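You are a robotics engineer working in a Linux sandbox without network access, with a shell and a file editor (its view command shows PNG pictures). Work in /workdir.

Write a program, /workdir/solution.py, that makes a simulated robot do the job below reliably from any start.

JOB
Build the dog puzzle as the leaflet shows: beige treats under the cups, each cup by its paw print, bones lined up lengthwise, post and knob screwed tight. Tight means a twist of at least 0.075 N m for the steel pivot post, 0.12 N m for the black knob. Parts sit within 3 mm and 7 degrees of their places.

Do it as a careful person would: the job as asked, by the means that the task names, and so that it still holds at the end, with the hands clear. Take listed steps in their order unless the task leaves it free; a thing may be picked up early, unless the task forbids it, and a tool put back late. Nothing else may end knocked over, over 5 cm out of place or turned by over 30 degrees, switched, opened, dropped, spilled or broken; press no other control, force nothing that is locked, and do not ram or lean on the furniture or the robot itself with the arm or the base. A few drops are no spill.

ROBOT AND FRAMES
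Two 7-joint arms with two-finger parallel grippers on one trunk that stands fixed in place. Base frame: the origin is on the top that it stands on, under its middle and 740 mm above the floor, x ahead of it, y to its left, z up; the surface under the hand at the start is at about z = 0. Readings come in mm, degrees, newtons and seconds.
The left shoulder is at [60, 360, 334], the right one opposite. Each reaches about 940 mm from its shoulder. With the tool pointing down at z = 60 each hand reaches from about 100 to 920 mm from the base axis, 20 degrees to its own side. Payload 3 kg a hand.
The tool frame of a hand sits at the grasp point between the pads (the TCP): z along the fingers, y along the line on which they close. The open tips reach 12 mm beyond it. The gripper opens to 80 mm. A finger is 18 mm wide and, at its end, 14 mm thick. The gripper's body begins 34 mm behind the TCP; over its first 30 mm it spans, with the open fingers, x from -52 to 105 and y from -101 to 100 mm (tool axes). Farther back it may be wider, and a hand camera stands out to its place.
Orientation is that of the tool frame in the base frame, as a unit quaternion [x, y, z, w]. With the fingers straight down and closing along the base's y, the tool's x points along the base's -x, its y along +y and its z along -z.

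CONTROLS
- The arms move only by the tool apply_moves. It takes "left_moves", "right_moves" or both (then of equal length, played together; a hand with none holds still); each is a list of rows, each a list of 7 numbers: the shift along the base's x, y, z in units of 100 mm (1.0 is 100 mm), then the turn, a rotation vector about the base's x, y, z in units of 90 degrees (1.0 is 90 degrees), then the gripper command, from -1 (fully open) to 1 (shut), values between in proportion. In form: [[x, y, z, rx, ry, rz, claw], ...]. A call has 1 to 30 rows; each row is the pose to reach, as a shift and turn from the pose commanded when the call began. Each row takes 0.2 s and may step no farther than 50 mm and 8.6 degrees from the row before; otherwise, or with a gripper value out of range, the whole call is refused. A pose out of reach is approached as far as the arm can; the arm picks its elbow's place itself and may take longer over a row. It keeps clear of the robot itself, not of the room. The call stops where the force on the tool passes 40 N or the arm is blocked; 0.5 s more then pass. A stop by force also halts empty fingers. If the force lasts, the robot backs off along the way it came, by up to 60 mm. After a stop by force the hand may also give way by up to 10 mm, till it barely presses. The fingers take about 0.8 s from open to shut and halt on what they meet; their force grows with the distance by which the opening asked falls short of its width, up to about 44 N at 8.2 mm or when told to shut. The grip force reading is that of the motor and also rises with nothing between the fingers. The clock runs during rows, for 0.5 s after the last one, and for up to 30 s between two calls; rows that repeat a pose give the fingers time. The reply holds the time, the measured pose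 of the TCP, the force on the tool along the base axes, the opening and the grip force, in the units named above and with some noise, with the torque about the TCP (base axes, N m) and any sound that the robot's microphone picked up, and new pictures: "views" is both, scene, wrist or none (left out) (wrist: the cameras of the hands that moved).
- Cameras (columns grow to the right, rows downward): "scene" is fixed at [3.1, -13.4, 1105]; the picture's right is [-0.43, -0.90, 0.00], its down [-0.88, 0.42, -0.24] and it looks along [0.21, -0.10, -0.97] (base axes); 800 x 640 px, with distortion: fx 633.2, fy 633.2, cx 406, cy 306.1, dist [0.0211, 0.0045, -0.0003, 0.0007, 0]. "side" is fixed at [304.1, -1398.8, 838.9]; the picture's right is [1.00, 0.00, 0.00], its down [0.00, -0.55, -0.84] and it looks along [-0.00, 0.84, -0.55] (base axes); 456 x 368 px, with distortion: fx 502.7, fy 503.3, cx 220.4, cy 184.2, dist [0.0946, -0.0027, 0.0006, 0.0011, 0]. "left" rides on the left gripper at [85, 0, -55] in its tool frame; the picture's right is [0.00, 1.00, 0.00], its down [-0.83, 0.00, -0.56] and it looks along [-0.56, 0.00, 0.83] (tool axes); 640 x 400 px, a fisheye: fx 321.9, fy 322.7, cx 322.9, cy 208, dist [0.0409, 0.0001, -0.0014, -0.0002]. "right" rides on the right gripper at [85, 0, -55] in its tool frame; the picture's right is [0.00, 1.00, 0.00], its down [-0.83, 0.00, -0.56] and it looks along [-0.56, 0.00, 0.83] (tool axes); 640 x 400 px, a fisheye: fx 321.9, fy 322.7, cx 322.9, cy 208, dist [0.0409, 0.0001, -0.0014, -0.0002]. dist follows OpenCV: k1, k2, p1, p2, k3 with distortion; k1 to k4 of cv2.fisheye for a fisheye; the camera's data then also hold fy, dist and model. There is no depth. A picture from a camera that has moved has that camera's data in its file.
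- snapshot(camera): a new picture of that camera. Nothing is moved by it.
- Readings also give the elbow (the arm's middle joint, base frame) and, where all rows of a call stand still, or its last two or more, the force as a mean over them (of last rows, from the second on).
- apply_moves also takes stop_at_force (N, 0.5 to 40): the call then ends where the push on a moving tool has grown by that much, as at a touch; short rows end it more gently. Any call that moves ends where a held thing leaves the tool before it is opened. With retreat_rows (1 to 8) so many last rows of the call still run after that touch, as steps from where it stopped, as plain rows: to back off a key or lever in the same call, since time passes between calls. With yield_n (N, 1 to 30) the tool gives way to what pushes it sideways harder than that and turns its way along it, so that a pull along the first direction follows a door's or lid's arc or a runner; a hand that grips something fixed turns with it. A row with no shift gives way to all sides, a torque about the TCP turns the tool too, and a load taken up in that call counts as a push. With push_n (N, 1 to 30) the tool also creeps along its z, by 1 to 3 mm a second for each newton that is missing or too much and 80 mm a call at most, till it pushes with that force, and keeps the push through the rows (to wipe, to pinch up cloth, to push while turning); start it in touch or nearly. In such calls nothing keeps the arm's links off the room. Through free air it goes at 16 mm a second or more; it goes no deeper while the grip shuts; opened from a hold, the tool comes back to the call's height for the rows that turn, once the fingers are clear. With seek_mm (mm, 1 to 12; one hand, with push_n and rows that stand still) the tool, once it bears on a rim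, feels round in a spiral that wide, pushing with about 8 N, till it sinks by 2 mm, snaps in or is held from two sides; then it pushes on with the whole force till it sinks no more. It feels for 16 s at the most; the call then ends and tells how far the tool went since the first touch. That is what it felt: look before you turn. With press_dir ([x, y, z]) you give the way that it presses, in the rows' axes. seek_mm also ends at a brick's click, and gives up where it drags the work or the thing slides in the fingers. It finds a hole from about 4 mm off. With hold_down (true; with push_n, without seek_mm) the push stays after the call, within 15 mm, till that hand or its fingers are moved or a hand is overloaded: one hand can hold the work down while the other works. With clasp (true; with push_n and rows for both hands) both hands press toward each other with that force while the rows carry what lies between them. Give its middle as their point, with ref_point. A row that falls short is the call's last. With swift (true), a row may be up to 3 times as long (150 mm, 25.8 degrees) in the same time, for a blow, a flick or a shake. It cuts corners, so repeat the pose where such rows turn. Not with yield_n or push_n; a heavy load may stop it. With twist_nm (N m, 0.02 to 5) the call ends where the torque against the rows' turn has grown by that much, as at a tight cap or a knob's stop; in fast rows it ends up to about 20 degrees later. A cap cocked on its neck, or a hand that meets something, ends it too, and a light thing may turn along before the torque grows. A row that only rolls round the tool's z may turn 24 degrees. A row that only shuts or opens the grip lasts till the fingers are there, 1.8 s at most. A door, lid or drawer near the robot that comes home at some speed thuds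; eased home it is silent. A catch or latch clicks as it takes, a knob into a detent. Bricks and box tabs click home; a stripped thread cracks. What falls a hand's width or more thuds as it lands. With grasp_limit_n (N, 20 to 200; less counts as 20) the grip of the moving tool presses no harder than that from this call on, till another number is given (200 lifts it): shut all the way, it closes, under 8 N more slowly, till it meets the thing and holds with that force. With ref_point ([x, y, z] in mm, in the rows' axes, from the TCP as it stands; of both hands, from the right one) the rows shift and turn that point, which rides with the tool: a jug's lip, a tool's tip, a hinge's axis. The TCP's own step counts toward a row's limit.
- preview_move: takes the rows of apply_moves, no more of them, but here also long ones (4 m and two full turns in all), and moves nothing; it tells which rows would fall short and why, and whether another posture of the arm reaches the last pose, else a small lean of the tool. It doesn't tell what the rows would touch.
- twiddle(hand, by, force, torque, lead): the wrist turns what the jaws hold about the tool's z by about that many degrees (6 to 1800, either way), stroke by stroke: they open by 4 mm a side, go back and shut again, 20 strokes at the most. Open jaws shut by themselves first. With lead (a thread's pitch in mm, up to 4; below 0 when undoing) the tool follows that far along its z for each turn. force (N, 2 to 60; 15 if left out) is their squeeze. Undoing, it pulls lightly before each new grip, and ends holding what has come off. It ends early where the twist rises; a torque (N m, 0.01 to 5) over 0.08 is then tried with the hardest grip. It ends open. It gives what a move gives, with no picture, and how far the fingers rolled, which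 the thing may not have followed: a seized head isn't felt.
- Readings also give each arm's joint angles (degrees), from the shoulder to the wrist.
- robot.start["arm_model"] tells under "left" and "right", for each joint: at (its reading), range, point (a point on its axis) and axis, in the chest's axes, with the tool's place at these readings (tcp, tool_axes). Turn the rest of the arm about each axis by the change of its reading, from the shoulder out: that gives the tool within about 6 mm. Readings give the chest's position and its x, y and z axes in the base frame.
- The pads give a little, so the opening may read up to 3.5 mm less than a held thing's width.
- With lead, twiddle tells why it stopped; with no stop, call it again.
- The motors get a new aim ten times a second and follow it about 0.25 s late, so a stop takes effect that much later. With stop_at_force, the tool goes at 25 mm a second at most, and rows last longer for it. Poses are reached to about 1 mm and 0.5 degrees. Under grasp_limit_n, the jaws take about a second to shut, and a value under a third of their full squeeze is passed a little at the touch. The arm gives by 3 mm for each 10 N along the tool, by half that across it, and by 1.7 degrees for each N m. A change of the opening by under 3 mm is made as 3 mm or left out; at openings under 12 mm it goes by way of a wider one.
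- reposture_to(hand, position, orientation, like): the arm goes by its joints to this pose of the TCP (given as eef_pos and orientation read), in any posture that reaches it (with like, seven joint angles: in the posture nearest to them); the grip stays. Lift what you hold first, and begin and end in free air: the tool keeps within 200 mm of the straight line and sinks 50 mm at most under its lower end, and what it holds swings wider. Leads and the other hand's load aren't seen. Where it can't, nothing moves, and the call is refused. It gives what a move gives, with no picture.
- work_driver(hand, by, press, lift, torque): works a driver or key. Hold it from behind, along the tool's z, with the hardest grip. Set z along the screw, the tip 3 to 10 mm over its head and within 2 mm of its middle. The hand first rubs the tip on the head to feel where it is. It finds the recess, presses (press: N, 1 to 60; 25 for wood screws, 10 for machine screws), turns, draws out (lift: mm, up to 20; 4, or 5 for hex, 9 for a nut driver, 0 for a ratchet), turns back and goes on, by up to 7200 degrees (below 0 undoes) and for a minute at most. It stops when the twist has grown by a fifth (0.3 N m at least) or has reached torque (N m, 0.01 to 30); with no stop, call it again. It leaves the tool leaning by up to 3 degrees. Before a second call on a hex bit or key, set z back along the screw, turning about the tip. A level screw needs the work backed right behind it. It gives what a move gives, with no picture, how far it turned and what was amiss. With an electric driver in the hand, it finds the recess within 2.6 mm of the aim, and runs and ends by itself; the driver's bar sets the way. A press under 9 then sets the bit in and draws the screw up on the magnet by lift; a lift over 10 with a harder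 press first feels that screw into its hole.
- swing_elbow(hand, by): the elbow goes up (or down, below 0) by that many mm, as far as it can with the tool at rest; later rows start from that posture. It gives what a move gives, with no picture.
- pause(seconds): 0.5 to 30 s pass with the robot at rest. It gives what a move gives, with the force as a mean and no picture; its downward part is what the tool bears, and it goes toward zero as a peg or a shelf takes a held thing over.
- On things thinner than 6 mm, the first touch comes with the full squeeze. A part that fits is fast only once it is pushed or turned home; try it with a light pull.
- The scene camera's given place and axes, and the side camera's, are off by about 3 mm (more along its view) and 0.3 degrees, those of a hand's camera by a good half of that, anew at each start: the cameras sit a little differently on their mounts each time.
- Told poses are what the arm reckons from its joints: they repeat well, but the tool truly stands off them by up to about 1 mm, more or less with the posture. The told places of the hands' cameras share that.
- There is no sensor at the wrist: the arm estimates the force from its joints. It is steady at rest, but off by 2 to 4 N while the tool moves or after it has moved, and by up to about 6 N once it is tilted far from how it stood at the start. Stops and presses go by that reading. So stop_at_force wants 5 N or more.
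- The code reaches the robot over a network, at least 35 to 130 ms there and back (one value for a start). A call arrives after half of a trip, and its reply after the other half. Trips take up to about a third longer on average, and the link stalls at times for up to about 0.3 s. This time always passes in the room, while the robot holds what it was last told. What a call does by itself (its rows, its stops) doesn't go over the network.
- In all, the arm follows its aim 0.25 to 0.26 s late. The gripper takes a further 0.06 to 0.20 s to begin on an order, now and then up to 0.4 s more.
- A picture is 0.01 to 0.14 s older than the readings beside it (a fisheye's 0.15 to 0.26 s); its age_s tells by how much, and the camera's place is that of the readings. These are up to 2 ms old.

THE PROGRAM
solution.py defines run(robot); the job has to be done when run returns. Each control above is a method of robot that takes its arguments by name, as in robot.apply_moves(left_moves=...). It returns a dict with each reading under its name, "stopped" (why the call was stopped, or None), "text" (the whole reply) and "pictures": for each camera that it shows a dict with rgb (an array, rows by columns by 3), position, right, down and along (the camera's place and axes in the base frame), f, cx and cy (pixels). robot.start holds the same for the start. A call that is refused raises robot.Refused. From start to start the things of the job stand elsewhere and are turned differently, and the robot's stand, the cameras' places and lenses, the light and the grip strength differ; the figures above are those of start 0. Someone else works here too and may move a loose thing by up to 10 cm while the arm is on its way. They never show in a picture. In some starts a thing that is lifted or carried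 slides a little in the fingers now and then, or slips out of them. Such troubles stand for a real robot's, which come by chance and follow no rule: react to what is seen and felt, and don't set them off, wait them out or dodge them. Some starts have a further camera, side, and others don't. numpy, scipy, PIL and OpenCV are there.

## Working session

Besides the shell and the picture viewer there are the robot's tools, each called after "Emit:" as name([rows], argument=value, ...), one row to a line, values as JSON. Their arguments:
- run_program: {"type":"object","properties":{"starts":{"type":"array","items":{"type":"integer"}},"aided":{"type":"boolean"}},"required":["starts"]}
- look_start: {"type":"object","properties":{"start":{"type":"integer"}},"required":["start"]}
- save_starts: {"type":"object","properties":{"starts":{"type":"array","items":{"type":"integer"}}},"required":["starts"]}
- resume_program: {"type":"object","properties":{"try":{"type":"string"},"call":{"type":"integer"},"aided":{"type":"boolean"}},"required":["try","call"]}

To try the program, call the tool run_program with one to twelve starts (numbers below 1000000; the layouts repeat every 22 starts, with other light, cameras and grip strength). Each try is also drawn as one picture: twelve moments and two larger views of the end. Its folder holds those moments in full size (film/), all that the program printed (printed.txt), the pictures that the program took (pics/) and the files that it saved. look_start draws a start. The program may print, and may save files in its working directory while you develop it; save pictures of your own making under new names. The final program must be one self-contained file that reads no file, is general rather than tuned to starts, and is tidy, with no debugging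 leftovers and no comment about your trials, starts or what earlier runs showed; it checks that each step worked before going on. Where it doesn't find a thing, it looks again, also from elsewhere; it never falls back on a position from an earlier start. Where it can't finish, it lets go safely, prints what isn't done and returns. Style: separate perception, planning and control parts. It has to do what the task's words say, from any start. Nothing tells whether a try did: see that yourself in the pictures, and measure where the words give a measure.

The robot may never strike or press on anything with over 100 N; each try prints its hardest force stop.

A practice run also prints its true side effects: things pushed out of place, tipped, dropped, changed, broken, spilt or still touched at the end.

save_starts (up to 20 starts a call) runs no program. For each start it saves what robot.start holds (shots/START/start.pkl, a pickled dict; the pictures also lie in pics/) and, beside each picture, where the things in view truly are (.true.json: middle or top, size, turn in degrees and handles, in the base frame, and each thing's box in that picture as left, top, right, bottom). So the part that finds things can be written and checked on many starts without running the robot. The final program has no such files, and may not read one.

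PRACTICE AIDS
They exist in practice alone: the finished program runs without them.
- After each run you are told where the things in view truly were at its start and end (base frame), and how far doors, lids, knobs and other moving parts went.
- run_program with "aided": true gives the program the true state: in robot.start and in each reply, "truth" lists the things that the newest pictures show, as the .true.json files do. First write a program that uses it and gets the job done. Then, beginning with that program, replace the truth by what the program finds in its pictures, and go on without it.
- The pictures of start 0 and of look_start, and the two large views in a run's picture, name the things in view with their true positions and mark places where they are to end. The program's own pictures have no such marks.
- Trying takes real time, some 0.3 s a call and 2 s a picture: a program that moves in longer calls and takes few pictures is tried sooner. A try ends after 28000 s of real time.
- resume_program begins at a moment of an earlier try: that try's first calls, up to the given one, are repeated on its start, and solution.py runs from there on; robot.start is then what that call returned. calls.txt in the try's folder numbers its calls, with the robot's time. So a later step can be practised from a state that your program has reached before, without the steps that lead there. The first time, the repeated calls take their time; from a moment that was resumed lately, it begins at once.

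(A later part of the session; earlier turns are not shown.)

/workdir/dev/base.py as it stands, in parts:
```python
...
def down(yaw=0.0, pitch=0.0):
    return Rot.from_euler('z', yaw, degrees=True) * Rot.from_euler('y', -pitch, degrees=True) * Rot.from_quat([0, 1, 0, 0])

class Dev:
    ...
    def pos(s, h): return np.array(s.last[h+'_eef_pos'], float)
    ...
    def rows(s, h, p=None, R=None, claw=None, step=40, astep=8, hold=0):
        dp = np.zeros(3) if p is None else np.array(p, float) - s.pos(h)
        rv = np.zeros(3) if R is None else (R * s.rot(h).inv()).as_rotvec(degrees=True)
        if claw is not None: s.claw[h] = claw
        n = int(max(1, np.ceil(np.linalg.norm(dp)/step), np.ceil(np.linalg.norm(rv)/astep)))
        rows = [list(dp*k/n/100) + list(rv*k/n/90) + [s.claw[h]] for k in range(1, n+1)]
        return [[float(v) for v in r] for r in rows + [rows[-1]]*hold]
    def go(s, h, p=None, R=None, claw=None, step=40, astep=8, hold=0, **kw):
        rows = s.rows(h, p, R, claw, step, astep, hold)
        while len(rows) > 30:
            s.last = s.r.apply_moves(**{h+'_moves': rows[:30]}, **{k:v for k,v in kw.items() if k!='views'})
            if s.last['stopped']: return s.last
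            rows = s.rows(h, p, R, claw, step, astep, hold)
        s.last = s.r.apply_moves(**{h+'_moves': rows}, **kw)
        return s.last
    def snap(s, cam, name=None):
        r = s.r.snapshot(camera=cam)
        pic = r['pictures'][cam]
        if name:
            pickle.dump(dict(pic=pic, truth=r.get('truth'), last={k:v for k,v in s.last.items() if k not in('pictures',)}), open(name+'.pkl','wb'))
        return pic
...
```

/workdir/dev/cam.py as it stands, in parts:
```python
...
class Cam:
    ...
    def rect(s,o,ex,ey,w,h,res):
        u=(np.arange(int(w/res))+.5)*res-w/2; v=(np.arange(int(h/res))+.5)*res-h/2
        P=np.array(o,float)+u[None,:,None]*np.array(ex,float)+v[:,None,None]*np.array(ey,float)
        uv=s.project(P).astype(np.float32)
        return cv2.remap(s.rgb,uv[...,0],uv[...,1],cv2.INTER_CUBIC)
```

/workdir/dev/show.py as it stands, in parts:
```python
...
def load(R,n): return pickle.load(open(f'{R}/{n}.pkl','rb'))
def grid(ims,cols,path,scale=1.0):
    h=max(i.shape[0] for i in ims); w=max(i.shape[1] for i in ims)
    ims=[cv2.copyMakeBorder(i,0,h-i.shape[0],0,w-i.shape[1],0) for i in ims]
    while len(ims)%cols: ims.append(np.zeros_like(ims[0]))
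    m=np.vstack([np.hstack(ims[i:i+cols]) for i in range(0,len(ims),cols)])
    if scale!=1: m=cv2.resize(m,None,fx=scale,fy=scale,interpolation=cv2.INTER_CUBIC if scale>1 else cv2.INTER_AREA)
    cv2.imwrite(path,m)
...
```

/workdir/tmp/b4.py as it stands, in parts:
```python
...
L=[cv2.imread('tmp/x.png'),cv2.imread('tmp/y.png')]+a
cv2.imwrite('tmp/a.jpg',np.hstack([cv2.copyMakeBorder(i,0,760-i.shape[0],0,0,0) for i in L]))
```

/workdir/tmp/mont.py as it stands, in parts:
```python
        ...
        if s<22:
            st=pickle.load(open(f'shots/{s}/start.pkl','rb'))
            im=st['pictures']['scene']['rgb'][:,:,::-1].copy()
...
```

Emit:
run_program(starts=[1,2,3,5,7,8,10,11], aided=true)

```text
start 1: the program ran to its end; ended at 129 s after 80 calls; force stops 2, the hardest at 40 N; side effects: puzzle liver broken; puzzle liver broken; puzzle treat broken; puzzle liver broken; puzzle liver broken; picture: runs/008_start1/film.png
truly, at the start (base frame, mm): puzzle board middle [279.0, -220.0, 15.0], turned -95.0 degrees; beige dog treat middle [160.0, 55.0, 8.0], turned 12.0 degrees; red hiding cup middle [317.0, 238.0, 26.0], turned -97.0 degrees; beige dog treat middle [166.0, 4.0, 8.0], turned 159.0 degrees; blue hiding cup middle [125.0, 117.0, 26.0], turned -77.0 degrees; beige dog treat middle [264.0, -12.0, 8.0], turned -146.0 degrees; yellow hiding cup middle [479.0, -77.0, 26.0], turned -14.0 degrees; beige dog treat middle [255.0, 98.0, 8.0], turned -68.0 degrees; green hiding cup middle [626.0, 59.0, 26.0], turned 128.0 degrees; orange treat bone middle [150.0, -521.0, 11.0], turned 31.0 degrees; brown dog treat middle [358.0, 42.0, 8.0], turned -84.0 degrees; brown dog treat middle [377.0, 143.0, 8.0], turned 88.0 degrees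; teal treat bone middle [338.0, -493.0, 11.0], turned -98.0 degrees; brown dog treat middle [470.0, 5.0, 8.0], turned -148.0 degrees; brown dog treat middle [500.0, 74.0, 8.0], turned 145.0 degrees; white cover bone middle [448.0, -507.0, 8.0], turned -68.0 degrees
truly, at the end (base frame, mm): puzzle board middle [279.0, -220.0, 15.0], turned -95.0 degrees; beige dog treat middle [160.0, 55.0, 8.0], turned 12.0 degrees; red hiding cup middle [317.0, 238.0, 26.0], turned -97.0 degrees; beige dog treat middle [166.0, 4.0, 8.0], turned 159.0 degrees; blue hiding cup middle [125.0, 117.0, 26.0], turned -77.0 degrees; beige dog treat middle [263.0, -12.0, 8.0], turned -146.0 degrees; yellow hiding cup middle [418.0, -35.0, 26.0], turned -10.0 degrees; beige dog treat middle [255.0, 98.0, 8.0], turned -68.0 degrees; green hiding cup middle [627.0, 58.0, 26.0], turned 124.0 degrees; orange treat bone middle [150.0, -521.0, 11.0], turned 31.0 degrees; brown dog treat middle [358.0, 42.0, 8.0], turned -84.0 degrees; brown dog treat middle [377.0, 142.0, 8.0], turned 88.0 degrees; teal treat bone middle [338.0, -493.0, 11.0], turned -98.0 degrees; brown dog treat middle [469.0, 5.0, 8.0], turned -147.0 degrees; brown dog treat middle [498.0, 74.0, 8.0], turned 145.0 degrees; white cover bone middle [448.0, -507.0, 8.0], turned -68.0 degrees
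beige do w15.0 f40.2
yellow h MOVED_B [479. -77.  26.] [419.0, -37.0, 26.0] w21.5 f40.3
green hi w21.5 f39.9 [0 t47.8 d[ 0.4  0.  -4.8] tilt2 w21.0 None None] [1 t51.4 d[ 0.6 -0.1  0.5] tilt2 w21.0 None None] [3 t56.0 d[-0.4  0.1 -3.2] tilt1 w20.5 None None] [4 t57.2 d[-0.7 -0.2  1.7] tilt0 w20.8 None None]
brown do w17.8 f40.6
brown do w18.5 f39.7
brown do w18.0 f39.8 [1 t103.1 d[-0.5 -1.2 -3. ] tilt1 w17.0 None None]
brown do w18.5 f39.5 [3 t124.4 d[-0.7  1.2 -0.6] tilt1 w17.2 None None]

start 2: the program ran to its end; ended at 122 s after 76 calls; force stops 1, the hardest at 40 N; side effects: none; picture: runs/008_start2/film.png
truly, at the start (base frame, mm): puzzle board middle [279.0, -247.0, 15.0], turned 91.0 degrees; beige dog treat middle [111.0, -55.0, 8.0], turned -96.0 degrees; red hiding cup middle [360.0, 124.0, 26.0], turned -100.0 degrees; beige dog treat middle [244.0, 24.0, 8.0], turned -138.0 degrees; blue hiding cup middle [168.0, 211.0, 26.0], turned -144.0 degrees; beige dog treat middle [362.0, -37.0, 8.0], turned 51.0 degrees; yellow hiding cup middle [435.0, -133.0, 26.0], turned -155.0 degrees; beige dog treat middle [240.0, 87.0, 8.0], turned 164.0 degrees; green hiding cup middle [510.0, 154.0, 26.0], turned -95.0 degrees; orange treat bone middle [193.0, -550.0, 11.0], turned 144.0 degrees; brown dog treat middle [472.0, -49.0, 8.0], turned -97.0 degrees; brown dog treat middle [389.0, 56.0, 8.0], turned 118.0 degrees; teal treat bone middle [341.0, -534.0, 11.0], turned 91.0 degrees; brown dog treat middle [414.0, -24.0, 8.0], turned 94.0 degrees; brown dog treat middle [563.0, -15.0, 8.0], turned 42.0 degrees; white cover bone middle [429.0, -485.0, 8.0], turned -91.0 degrees
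truly, at the end (base frame, mm): puzzle board middle [279.0, -247.0, 15.0], turned 91.0 degrees; beige dog treat middle [111.0, -55.0, 8.0], turned -96.0 degrees; red hiding cup middle [308.0, -110.0, 55.0], turned -100.0 degrees; beige dog treat middle [244.0, 23.0, 8.0], turned -138.0 degrees; blue hiding cup middle [168.0, 211.0, 26.0], turned -144.0 degrees; beige dog treat middle [362.0, -37.0, 8.0], turned 53.0 degrees; yellow hiding cup middle [435.0, -130.0, 26.0], turned -157.0 degrees; beige dog treat middle [240.0, 87.0, 8.0], turned 164.0 degrees; green hiding cup middle [507.0, 155.0, 26.0], turned -96.0 degrees; orange treat bone middle [193.0, -550.0, 11.0], turned 144.0 degrees; brown dog treat middle [472.0, -49.0, 8.0], turned -98.0 degrees; brown dog treat middle [388.0, 56.0, 8.0], turned 120.0 degrees; teal treat bone middle [341.0, -534.0, 11.0], turned 91.0 degrees; brown dog treat middle [414.0, -24.0, 8.0], turned 94.0 degrees; brown dog treat middle [563.0, -15.0, 8.0], turned 42.0 degrees; white cover bone middle [429.0, -485.0, 8.0], turned -91.0 degrees
ts allow a turn about the tool's z of: [310.0, -50.0]
chest position: [-0.0, 0.1, 334.0]
chest axes: [[1.0, 0.0001, 0.0], [-0.0001, 1.0, 0.0], [0.0, 0.0, 1.0]]
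stops so far: 1, the hardest at 40 N
stopped in row 10 (left hand): the held thing left the tool; the commanded pose is now the measured one
red hidi w21.4 f24.0 [1 t15.2 d[  9.   49.  -58.8] tilt1 w0.0 stopped in row 10 (left hand): the held thing left the tool; the commanded pose is now the measured one None]
beige do w21.8 f23.9
beige do w21.8 f24.4
yellow h w21.8 f24.7
green hi w21.8 f24.5
brown do w20.7 f24.3
brown do w21.1 f23.7

start 3: the program ran to its end; ended at 119 s after 79 calls; force stops 1, the hardest at 40 N; side effects: puzzle liver broken; puzzle liver broken; puzzle treat broken; puzzle liver broken; puzzle treat broken; puzzle liver broken; picture: runs/008_start3/film.png
truly, at the start (base frame, mm): puzzle board middle [300.0, -184.0, 15.0], turned -86.0 degrees; beige dog treat middle [152.0, -88.0, 8.0], turned -67.0 degrees; red hiding cup middle [340.0, 177.0, 26.0], turned -107.0 degrees; beige dog treat middle [244.0, 110.0, 8.0], turned -151.0 degrees; blue hiding cup middle [152.0, 61.0, 26.0], turned 170.0 degrees; beige dog treat middle [247.0, 17.0, 8.0], turned -94.0 degrees; yellow hiding cup middle [497.0, -91.0, 26.0], turned -1.0 degrees; beige dog treat middle [402.0, 62.0, 8.0], turned -94.0 degrees; green hiding cup middle [374.0, 283.0, 26.0], turned 7.0 degrees; orange treat bone middle [217.0, -517.0, 11.0], turned 116.0 degrees; brown dog treat middle [426.0, 18.0, 8.0], turned -92.0 degrees; brown dog treat middle [454.0, 92.0, 8.0], turned 54.0 degrees; teal treat bone middle [337.0, -463.0, 11.0], turned -100.0 degrees; brown dog treat middle [594.0, -65.0, 8.0], turned 139.0 degrees; brown dog treat middle [554.0, 4.0, 8.0], turned -53.0 degrees; white cover bone middle [432.0, -505.0, 8.0], turned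 -87.0 degrees
truly, at the end (base frame, mm): puzzle board middle [300.0, -184.0, 15.0], turned -86.0 degrees; beige dog treat middle [152.0, -88.0, 8.0], turned -67.0 degrees; red hiding cup middle [340.0, 177.0, 26.0], turned -107.0 degrees; beige dog treat middle [244.0, 110.0, 8.0], turned -151.0 degrees; blue hiding cup middle [152.0, 61.0, 26.0], turned 170.0 degrees; beige dog treat middle [248.0, 17.0, 8.0], turned -94.0 degrees; yellow hiding cup middle [495.0, -93.0, 26.0], turned -1.0 degrees; beige dog treat middle [401.0, 61.0, 8.0], turned -94.0 degrees; green hiding cup middle [374.0, 283.0, 26.0], turned 7.0 degrees; orange treat bone middle [217.0, -517.0, 11.0], turned 116.0 degrees; brown dog treat middle [426.0, 17.0, 8.0], turned -93.0 degrees; brown dog treat middle [454.0, 92.0, 8.0], turned 55.0 degrees; teal treat bone middle [337.0, -463.0, 11.0], turned -100.0 degrees; brown dog treat middle [595.0, -65.0, 8.0], turned 139.0 degrees; brown dog treat middle [555.0, 5.0, 8.0], turned -54.0 degrees; white cover bone middle [432.0, -505.0, 8.0], turned -87.0 degrees
beige do w14.8 f39.2
yellow h w21.2 f40.2
beige do w12.8 f39.7
brown do w15.5 f40.0
brown do w17.2 f39.7
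brown do w15.5 f40.4
brown do w15.8 f39.6

start 5: the program ran to its end; ended at 129 s after 79 calls; force stops 1, the hardest at 40 N; side effects: puzzle liver broken; puzzle liver broken; puzzle treat broken; puzzle liver broken; puzzle treat broken; picture: runs/008_start5/film.png
truly, at the start (base frame, mm): puzzle board middle [260.0, -185.0, 15.0], turned -84.0 degrees; beige dog treat middle [117.0, -33.0, 8.0], turned -7.0 degrees; red hiding cup middle [320.0, 203.0, 26.0], turned -80.0 degrees; beige dog treat middle [256.0, 107.0, 8.0], turned -122.0 degrees; blue hiding cup middle [124.0, 177.0, 26.0], turned -170.0 degrees; beige dog treat middle [247.0, 36.0, 8.0], turned -60.0 degrees; yellow hiding cup middle [436.0, -138.0, 26.0], turned 71.0 degrees; beige dog treat middle [320.0, 67.0, 8.0], turned -111.0 degrees; green hiding cup middle [478.0, 161.0, 26.0], turned -162.0 degrees; orange treat bone middle [207.0, -457.0, 11.0], turned -39.0 degrees; brown dog treat middle [355.0, 15.0, 8.0], turned -90.0 degrees; brown dog treat middle [310.0, 122.0, 8.0], turned -110.0 degrees; teal treat bone middle [334.0, -447.0, 11.0], turned -95.0 degrees; brown dog treat middle [527.0, -35.0, 8.0], turned 14.0 degrees; brown dog treat middle [481.0, 68.0, 8.0], turned -64.0 degrees; white cover bone middle [405.0, -633.0, 8.0], turned -33.0 degrees
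truly, at the end (base frame, mm): puzzle board middle [260.0, -185.0, 15.0], turned -84.0 degrees; beige dog treat middle [117.0, -33.0, 8.0], turned -7.0 degrees; red hiding cup middle [320.0, 203.0, 26.0], turned -80.0 degrees; beige dog treat middle [256.0, 107.0, 8.0], turned -122.0 degrees; blue hiding cup middle [124.0, 177.0, 26.0], turned -170.0 degrees; beige dog treat middle [247.0, 36.0, 8.0], turned -59.0 degrees; yellow hiding cup middle [431.0, -137.0, 26.0], turned 68.0 degrees; beige dog treat middle [320.0, 67.0, 8.0], turned -111.0 degrees; green hiding cup middle [480.0, 162.0, 26.0], turned -163.0 degrees; orange treat bone middle [207.0, -457.0, 11.0], turned -39.0 degrees; brown dog treat middle [355.0, 14.0, 8.0], turned -90.0 degrees; brown dog treat middle [312.0, 121.0, 8.0], turned -110.0 degrees; teal treat bone middle [334.0, -447.0, 11.0], turned -95.0 degrees; brown dog treat middle [527.0, -35.0, 8.0], turned 14.0 degrees; brown dog treat middle [481.0, 68.0, 8.0], turned -64.0 degrees; white cover bone middle [405.0, -633.0, 8.0], turned -33.0 degrees
beige do w17.8 f33.0
yellow h w21.3 f33.2
beige do w16.2 f32.3
green hi w21.9 f33.2
brown do w16.2 f32.4
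brown do w18.1 f32.7
brown do w18.1 f32.5

start 7: the program ran to its end; ended at 105 s after 68 calls; force stops 0; side effects: puzzle liver broken; puzzle treat broken; puzzle liver broken; puzzle treat broken; picture: runs/008_start7/film.png
truly, at the start (base frame, mm): puzzle board middle [286.0, -121.0, 15.0], turned -83.0 degrees; beige dog treat middle [206.0, 158.0, 8.0], turned 178.0 degrees; red hiding cup middle [319.0, 327.0, 26.0], turned -21.0 degrees; beige dog treat middle [250.0, 236.0, 8.0], turned -174.0 degrees; blue hiding cup middle [147.0, 216.0, 26.0], turned 173.0 degrees; beige dog treat middle [291.0, 84.0, 8.0], turned -115.0 degrees; yellow hiding cup middle [440.0, -26.0, 26.0], turned -77.0 degrees; beige dog treat middle [431.0, 74.0, 8.0], turned -73.0 degrees; green hiding cup middle [528.0, 231.0, 26.0], turned -138.0 degrees; orange treat bone middle [181.0, -475.0, 11.0], turned 162.0 degrees; brown dog treat middle [241.0, 111.0, 8.0], turned -89.0 degrees; brown dog treat middle [344.0, 96.0, 8.0], turned -101.0 degrees; teal treat bone middle [340.0, -443.0, 11.0], turned -100.0 degrees; brown dog treat middle [496.0, 132.0, 8.0], turned 174.0 degrees; brown dog treat middle [300.0, 205.0, 8.0], turned -55.0 degrees; white cover bone middle [435.0, -436.0, 8.0], turned 85.0 degrees
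truly, at the end (base frame, mm): puzzle board middle [286.0, -121.0, 15.0], turned -83.0 degrees; beige dog treat middle [206.0, 158.0, 8.0], turned 178.0 degrees; red hiding cup middle [319.0, 327.0, 26.0], turned -21.0 degrees; beige dog treat middle [250.0, 236.0, 8.0], turned -174.0 degrees; blue hiding cup middle [147.0, 216.0, 26.0], turned 173.0 degrees; beige dog treat middle [292.0, 83.0, 8.0], turned -115.0 degrees; yellow hiding cup middle [441.0, -27.0, 26.0], turned -80.0 degrees; beige dog treat middle [430.0, 74.0, 8.0], turned -73.0 degrees; green hiding cup middle [528.0, 230.0, 26.0], turned -139.0 degrees; orange treat bone middle [181.0, -475.0, 11.0], turned 162.0 degrees; brown dog treat middle [241.0, 111.0, 8.0], turned -89.0 degrees; brown dog treat middle [344.0, 96.0, 8.0], turned -101.0 degrees; teal treat bone middle [340.0, -443.0, 11.0], turned -100.0 degrees; brown dog treat middle [496.0, 132.0, 8.0], turned 174.0 degrees; brown dog treat middle [300.0, 205.0, 8.0], turned -55.0 degrees; white cover bone middle [435.0, -436.0, 8.0], turned 85.0 degrees
beige do w13.1 f39.5
yellow h w21.8 f40.1
beige do w16.0 f39.8
green hi w21.4 f40.2
brown do w16.3 f39.4
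brown do w15.4 f39.4

start 8: the program ran to its end; ended at 125 s after 76 calls; force stops 1, the hardest at 40 N; side effects: none; picture: runs/008_start8/film.png
truly, at the start (base frame, mm): puzzle board middle [261.0, -222.0, 15.0], turned -87.0 degrees; beige dog treat middle [155.0, -20.0, 8.0], turned -15.0 degrees; red hiding cup middle [296.0, 145.0, 26.0], turned -104.0 degrees; beige dog treat middle [69.0, 73.0, 8.0], turned 148.0 degrees; blue hiding cup middle [81.0, 172.0, 26.0], turned -95.0 degrees; beige dog treat middle [283.0, 5.0, 8.0], turned 163.0 degrees; yellow hiding cup middle [427.0, -130.0, 26.0], turned 96.0 degrees; beige dog treat middle [322.0, 75.0, 8.0], turned -73.0 degrees; green hiding cup middle [603.0, 137.0, 26.0], turned -62.0 degrees; orange treat bone middle [191.0, -523.0, 11.0], turned -68.0 degrees; brown dog treat middle [338.0, 13.0, 8.0], turned -105.0 degrees; brown dog treat middle [361.0, 169.0, 8.0], turned 0.0 degrees; teal treat bone middle [315.0, -519.0, 11.0], turned -101.0 degrees; brown dog treat middle [584.0, -35.0, 8.0], turned 115.0 degrees; brown dog treat middle [458.0, 82.0, 8.0], turned -113.0 degrees; white cover bone middle [473.0, -504.0, 8.0], turned -67.0 degrees
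truly, at the end (base frame, mm): puzzle board middle [261.0, -222.0, 15.0], turned -87.0 degrees; beige dog treat middle [155.0, -20.0, 8.0], turned -15.0 degrees; red hiding cup middle [296.0, 145.0, 26.0], turned -104.0 degrees; beige dog treat middle [69.0, 73.0, 8.0], turned 148.0 degrees; blue hiding cup middle [81.0, 172.0, 26.0], turned -95.0 degrees; beige dog treat middle [283.0, 5.0, 8.0], turned 168.0 degrees; yellow hiding cup middle [503.0, -172.0, 26.0], turned 96.0 degrees; beige dog treat middle [323.0, 74.0, 8.0], turned -74.0 degrees; green hiding cup middle [602.0, 134.0, 26.0], turned -61.0 degrees; orange treat bone middle [191.0, -523.0, 11.0], turned -68.0 degrees; brown dog treat middle [339.0, 13.0, 8.0], turned -102.0 degrees; brown dog treat middle [362.0, 169.0, 8.0], turned 0.0 degrees; teal treat bone middle [315.0, -519.0, 11.0], turned -101.0 degrees; brown dog treat middle [584.0, -35.0, 8.0], turned 115.0 degrees; brown dog treat middle [458.0, 82.0, 8.0], turned -113.0 degrees; white cover bone middle [473.0, -504.0, 8.0], turned -67.0 degrees
beige do w21.9 f27.1 [3 t18.5 d[ 0.9  0.6 -1.2] tilt0 w21.9 None None] [4 t19.9 d[-0.9  0.2 -1.5] tilt0 w21.7 None None]
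ght_joint angles: [-12.1, -31.8, -7.2, 154.5, -4.5, 57.1, -15.7]
right_elbow: [-36.9, -350.0, 646.0]
left joints allow a turn about the tool's z of: [290.0, -100.0]
chest position: [0.2, -0.1, 334.0]
chest axes: [[1.0, 0.0, 0.0], [0.0, 1.0, 0.0], [0.0, 0.0, 1.0]]
stops so far: 1, the hardest at 40 N
yellow h MOVED_B [ 427. -130.   26.] [472.0, -155.0, 26.0] MOVED_C [ 472. -155.   26.] [503.0, -172.0, 26.0] w0.0 f20.0 [0 t30.1 d[ -0.5  -0.4 -88. ] tilt0 w0.0 None None]
beige do w21.3 f27.2
green hi w21.9 f27.2
brown do w21.6 f26.8 [3 t83.5 d[ 0.   0.5 -1.6] tilt0 w21.5 None None]
brown do w21.8 f27.0
brown do w21.8 f27.0

start 10: the program ran to its end; ended at 91 s after 57 calls; force stops 0; side effects: puzzle liver broken; puzzle liver broken; puzzle liver broken; picture: runs/008_start10/film.png
truly, at the start (base frame, mm): puzzle board middle [305.0, -10.0, 15.0], turned -90.0 degrees; beige dog treat middle [201.0, 206.0, 8.0], turned -42.0 degrees; red hiding cup middle [332.0, 444.0, 26.0], turned -38.0 degrees; beige dog treat middle [215.0, 321.0, 8.0], turned 99.0 degrees; blue hiding cup middle [88.0, 210.0, 26.0], turned 8.0 degrees; beige dog treat middle [325.0, 244.0, 8.0], turned -16.0 degrees; yellow hiding cup middle [588.0, 141.0, 26.0], turned -73.0 degrees; beige dog treat middle [302.0, 360.0, 8.0], turned -121.0 degrees; green hiding cup middle [402.0, 318.0, 26.0], turned -161.0 degrees; orange treat bone middle [192.0, -226.0, 11.0], turned -175.0 degrees; brown dog treat middle [403.0, 208.0, 8.0], turned 80.0 degrees; brown dog treat middle [330.0, 292.0, 8.0], turned 160.0 degrees; teal treat bone middle [281.0, -347.0, 11.0], turned 166.0 degrees; brown dog treat middle [501.0, 189.0, 8.0], turned 121.0 degrees; brown dog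 treat middle [576.0, 216.0, 8.0], turned 162.0 degrees; white cover bone middle [440.0, -314.0, 8.0], turned -106.0 degrees
truly, at the end (base frame, mm): puzzle board middle [305.0, -10.0, 15.0], turned -90.0 degrees; beige dog treat middle [201.0, 206.0, 8.0], turned -42.0 degrees; red hiding cup middle [332.0, 444.0, 26.0], turned -38.0 degrees; beige dog treat middle [215.0, 321.0, 8.0], turned 99.0 degrees; blue hiding cup middle [88.0, 210.0, 26.0], turned 8.0 degrees; beige dog treat middle [325.0, 244.0, 8.0], turned -16.0 degrees; yellow hiding cup middle [586.0, 148.0, 26.0], turned -85.0 degrees; beige dog treat middle [302.0, 360.0, 8.0], turned -121.0 degrees; green hiding cup middle [401.0, 321.0, 26.0], turned -166.0 degrees; orange treat bone middle [192.0, -226.0, 11.0], turned -175.0 degrees; brown dog treat middle [403.0, 208.0, 8.0], turned 80.0 degrees; brown dog treat middle [330.0, 292.0, 8.0], turned 160.0 degrees; teal treat bone middle [281.0, -347.0, 11.0], turned 166.0 degrees; brown dog treat middle [500.0, 189.0, 8.0], turned 120.0 degrees; brown dog treat middle [576.0, 217.0, 8.0], turned 164.0 degrees; white cover bone middle [440.0, -314.0, 8.0], turned -106.0 degrees
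yellow h w21.3 f30.1
green hi w21.7 f30.2
brown do w18.2 f30.2
brown do w18.1 f30.0
brown do w17.3 f29.9

start 11: the program ran to its end; ended at 129 s after 79 calls; force stops 1, the hardest at 40 N; side effects: puzzle liver broken; puzzle liver broken; puzzle liver broken; puzzle treat broken; puzzle liver broken; picture: runs/008_start11/film.png
truly, at the start (base frame, mm): puzzle board middle [298.0, -208.0, 15.0], turned -91.0 degrees; beige dog treat middle [131.0, -45.0, 8.0], turned 70.0 degrees; red hiding cup middle [331.0, 187.0, 26.0], turned 28.0 degrees; beige dog treat middle [43.0, 71.0, 8.0], turned 13.0 degrees; blue hiding cup middle [222.0, 123.0, 26.0], turned 39.0 degrees; beige dog treat middle [169.0, 9.0, 8.0], turned -104.0 degrees; yellow hiding cup middle [438.0, -132.0, 26.0], turned -46.0 degrees; beige dog treat middle [222.0, 7.0, 8.0], turned -148.0 degrees; green hiding cup middle [519.0, 124.0, 26.0], turned -27.0 degrees; orange treat bone middle [189.0, -471.0, 11.0], turned 33.0 degrees; brown dog treat middle [432.0, -61.0, 8.0], turned -31.0 degrees; brown dog treat middle [475.0, 38.0, 8.0], turned 127.0 degrees; teal treat bone middle [314.0, -533.0, 11.0], turned -95.0 degrees; brown dog treat middle [327.0, 52.0, 8.0], turned -77.0 degrees; brown dog treat middle [366.0, 108.0, 8.0], turned -92.0 degrees; white cover bone middle [441.0, -531.0, 8.0], turned -77.0 degrees
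truly, at the end (base frame, mm): puzzle board middle [298.0, -208.0, 15.0], turned -91.0 degrees; beige dog treat middle [131.0, -45.0, 8.0], turned 70.0 degrees; red hiding cup middle [331.0, 187.0, 26.0], turned 28.0 degrees; beige dog treat middle [43.0, 71.0, 8.0], turned 13.0 degrees; blue hiding cup middle [222.0, 123.0, 26.0], turned 39.0 degrees; beige dog treat middle [169.0, 9.0, 8.0], turned -104.0 degrees; yellow hiding cup middle [439.0, -131.0, 26.0], turned -47.0 degrees; beige dog treat middle [222.0, 7.0, 8.0], turned -148.0 degrees; green hiding cup middle [518.0, 124.0, 26.0], turned -28.0 degrees; orange treat bone middle [189.0, -471.0, 11.0], turned 33.0 degrees; brown dog treat middle [432.0, -61.0, 8.0], turned -30.0 degrees; brown dog treat middle [476.0, 38.0, 8.0], turned 126.0 degrees; teal treat bone middle [314.0, -533.0, 11.0], turned -95.0 degrees; brown dog treat middle [327.0, 52.0, 8.0], turned -77.0 degrees; brown dog treat middle [367.0, 108.0, 8.0], turned -92.0 degrees; white cover bone middle [441.0, -531.0, 8.0], turned -77.0 degrees
yellow h w21.8 f31.2 [1 t16.2 d[ 0.   0.8 -1.3] tilt0 w21.8 None None]
beige do w18.5 f31.0
green hi w21.8 f31.0
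brown do w18.1 f30.8
brown do w17.8 f31.4
brown do w18.5 f30.6
brown do w17.0 f30.8
```

```bash
cd /workdir
cat > tmp/r1.py <<'E'
import sys; sys.path.insert(0,'dev')
from cam import *; from show import *
ims=[]
for s in (0,10,12,8):
    st=pickle.load(open(f'shots/{s}/start.pkl','rb')); c=Cam(st['pictures']['scene'])
    im=c.rect((350,0,0),(0,-1,0),(-1,0,0),1960,1100,2)[:,:,::-1].copy()
    for y in range(-900,901,100): 
        u=int((980-y)/2); cv2.line(im,(u,0),(u,549),(0,160,160),1); cv2.putText(im,str(y),(u,10),0,.35,(0,255,255),1)
    for x in range(-100,901,100): 
        v=int((900-x)/2); cv2.line(im,(0,v),(979,v),(0,160,160),1); cv2.putText(im,str(x),(0,v),0,.35,(0,255,255),1)
    ims.append(im)
grid(ims,2,'tmp/a.jpg')
E
python3 tmp/r1.py; head -3 runs/008_start3/calls.txt
```

```text
1 3.5 s apply_moves
2 4.5 s apply_moves
3 7.7 s apply_moves
```

View /workdir/tmp/a.jpg

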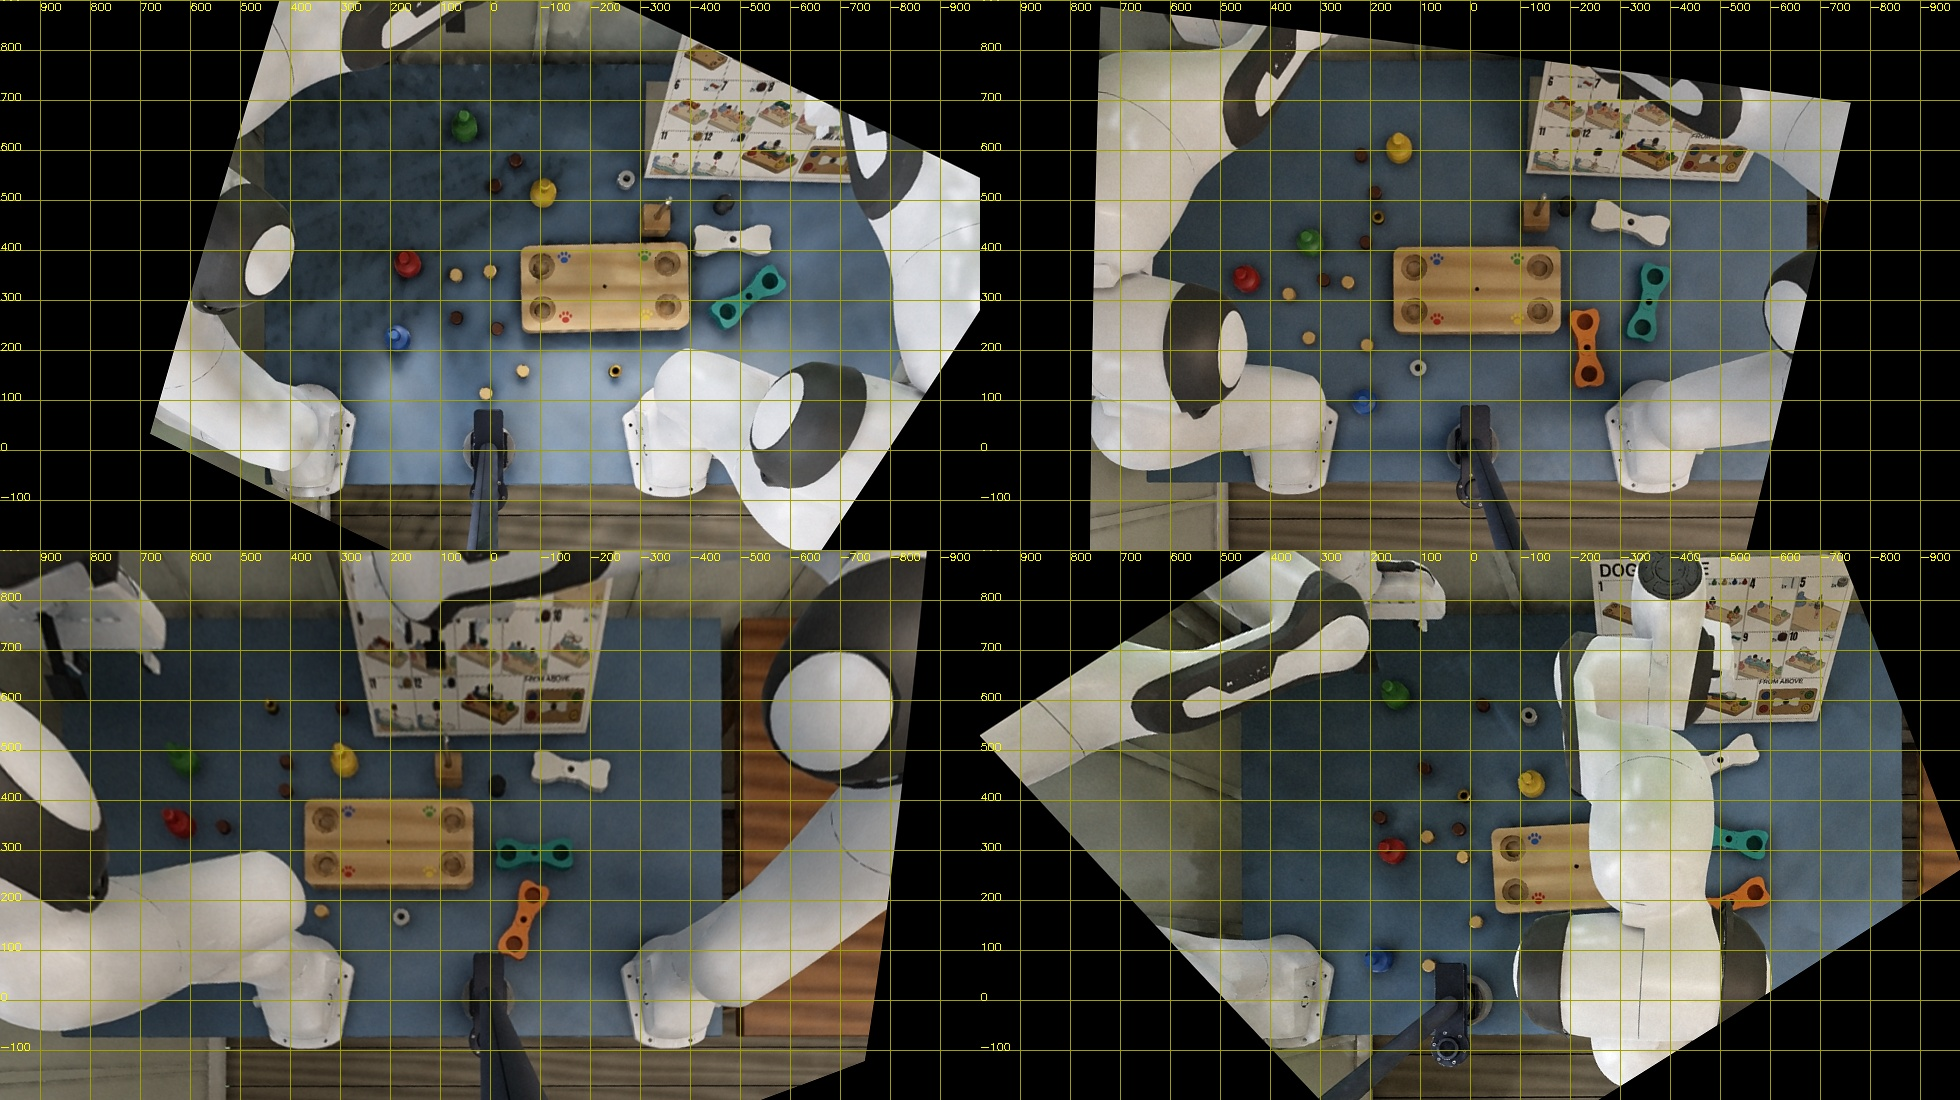

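View /workdir/runs/008_start3/film.png

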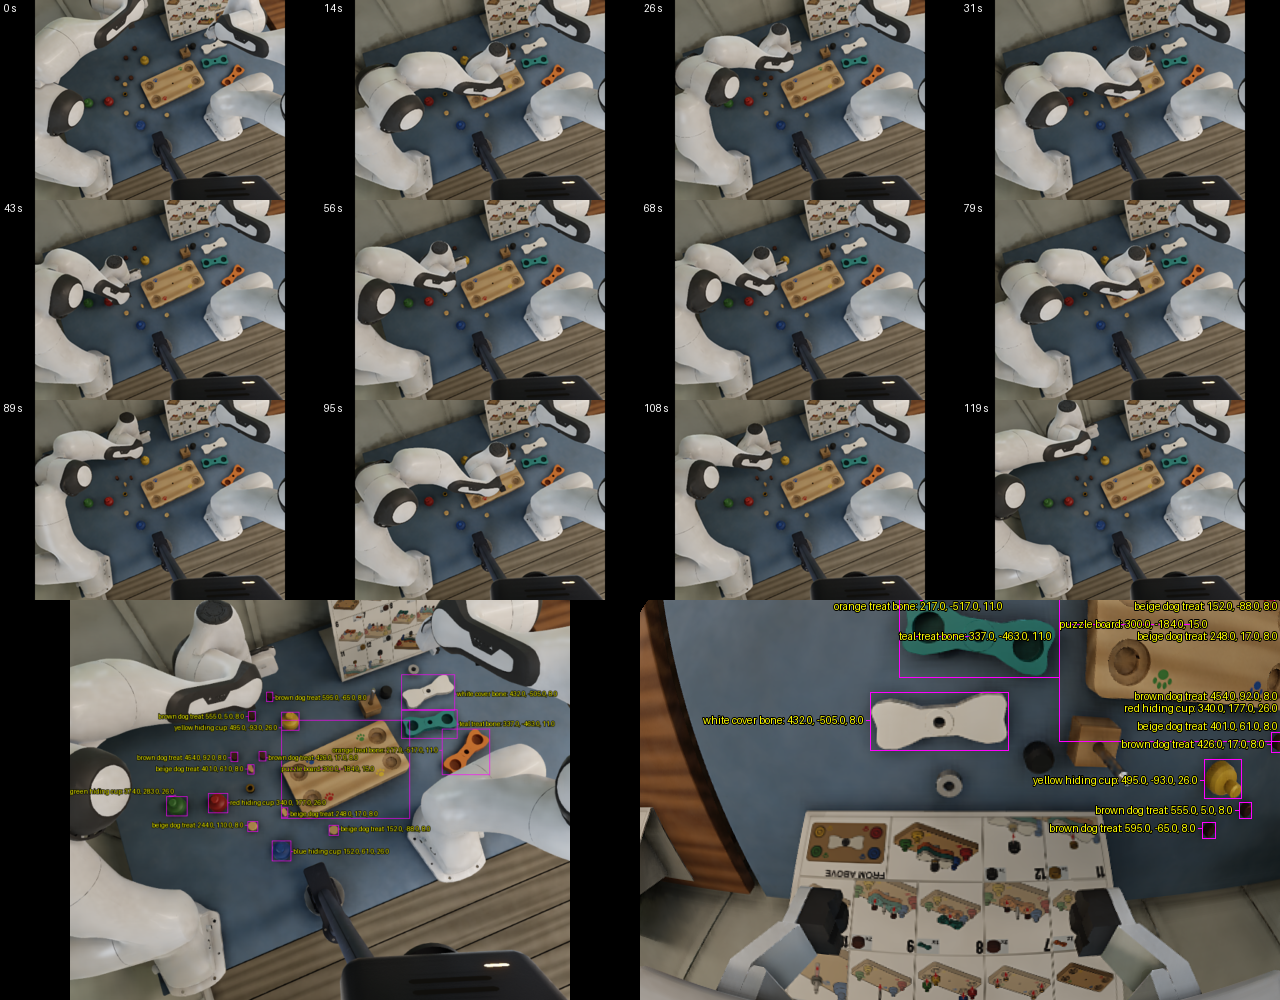

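```bash
cd /workdir
cat > dev/e7.py <<'E'
def run(robot):
    d = Dev(robot)
    by=[t for t in robot.start['truth'] if 'board' in t['name']][0]['centre'][1]
    def both(tl,tr,name,pitch=-34):
        a=d.rows('left',tl,down(0,pitch)); b=d.rows('right',tr,down(0,pitch))
        n=max(len(a),len(b))+2
        a+=[a[-1]]*(n-len(a)); b+=[b[-1]]*(n-len(b))
        d.last=robot.apply_moves(left_moves=a,right_moves=b,**({'views':'wrist'} if name else {}))
        if d.last['stopped']: print(name,d.last['stopped'])
        if name:
            for h in('left','right'): pickle.dump(dict(pic=d.last['pictures'][h],truth=d.last['truth']),open(f'{name}{h[0]}.pkl','wb'))
    both(d.pos('left')*[.9,1,0]+[0,0,400],d.pos('right')*[.9,1,0]+[0,0,400],None,0)
    both((380,230,420),(380,-230,420),'A')
    both((500,by+330,260),(500,by-200,260),'B')
    both((290,by+330,260),(290,min(by-200,-120),260),'C')
    d.go('left',(330,330,480),down(0,-20))
    d.go('right',(450,by-100,150),down(0,0),hold=2); d.snap('right','D')
    d.go('right',(380,by+250,120),down(30,0),hold=2); d.snap('right','E')
E
cat dev/base.py dev/e7.py > solution.py
```

```text
(no output)
```

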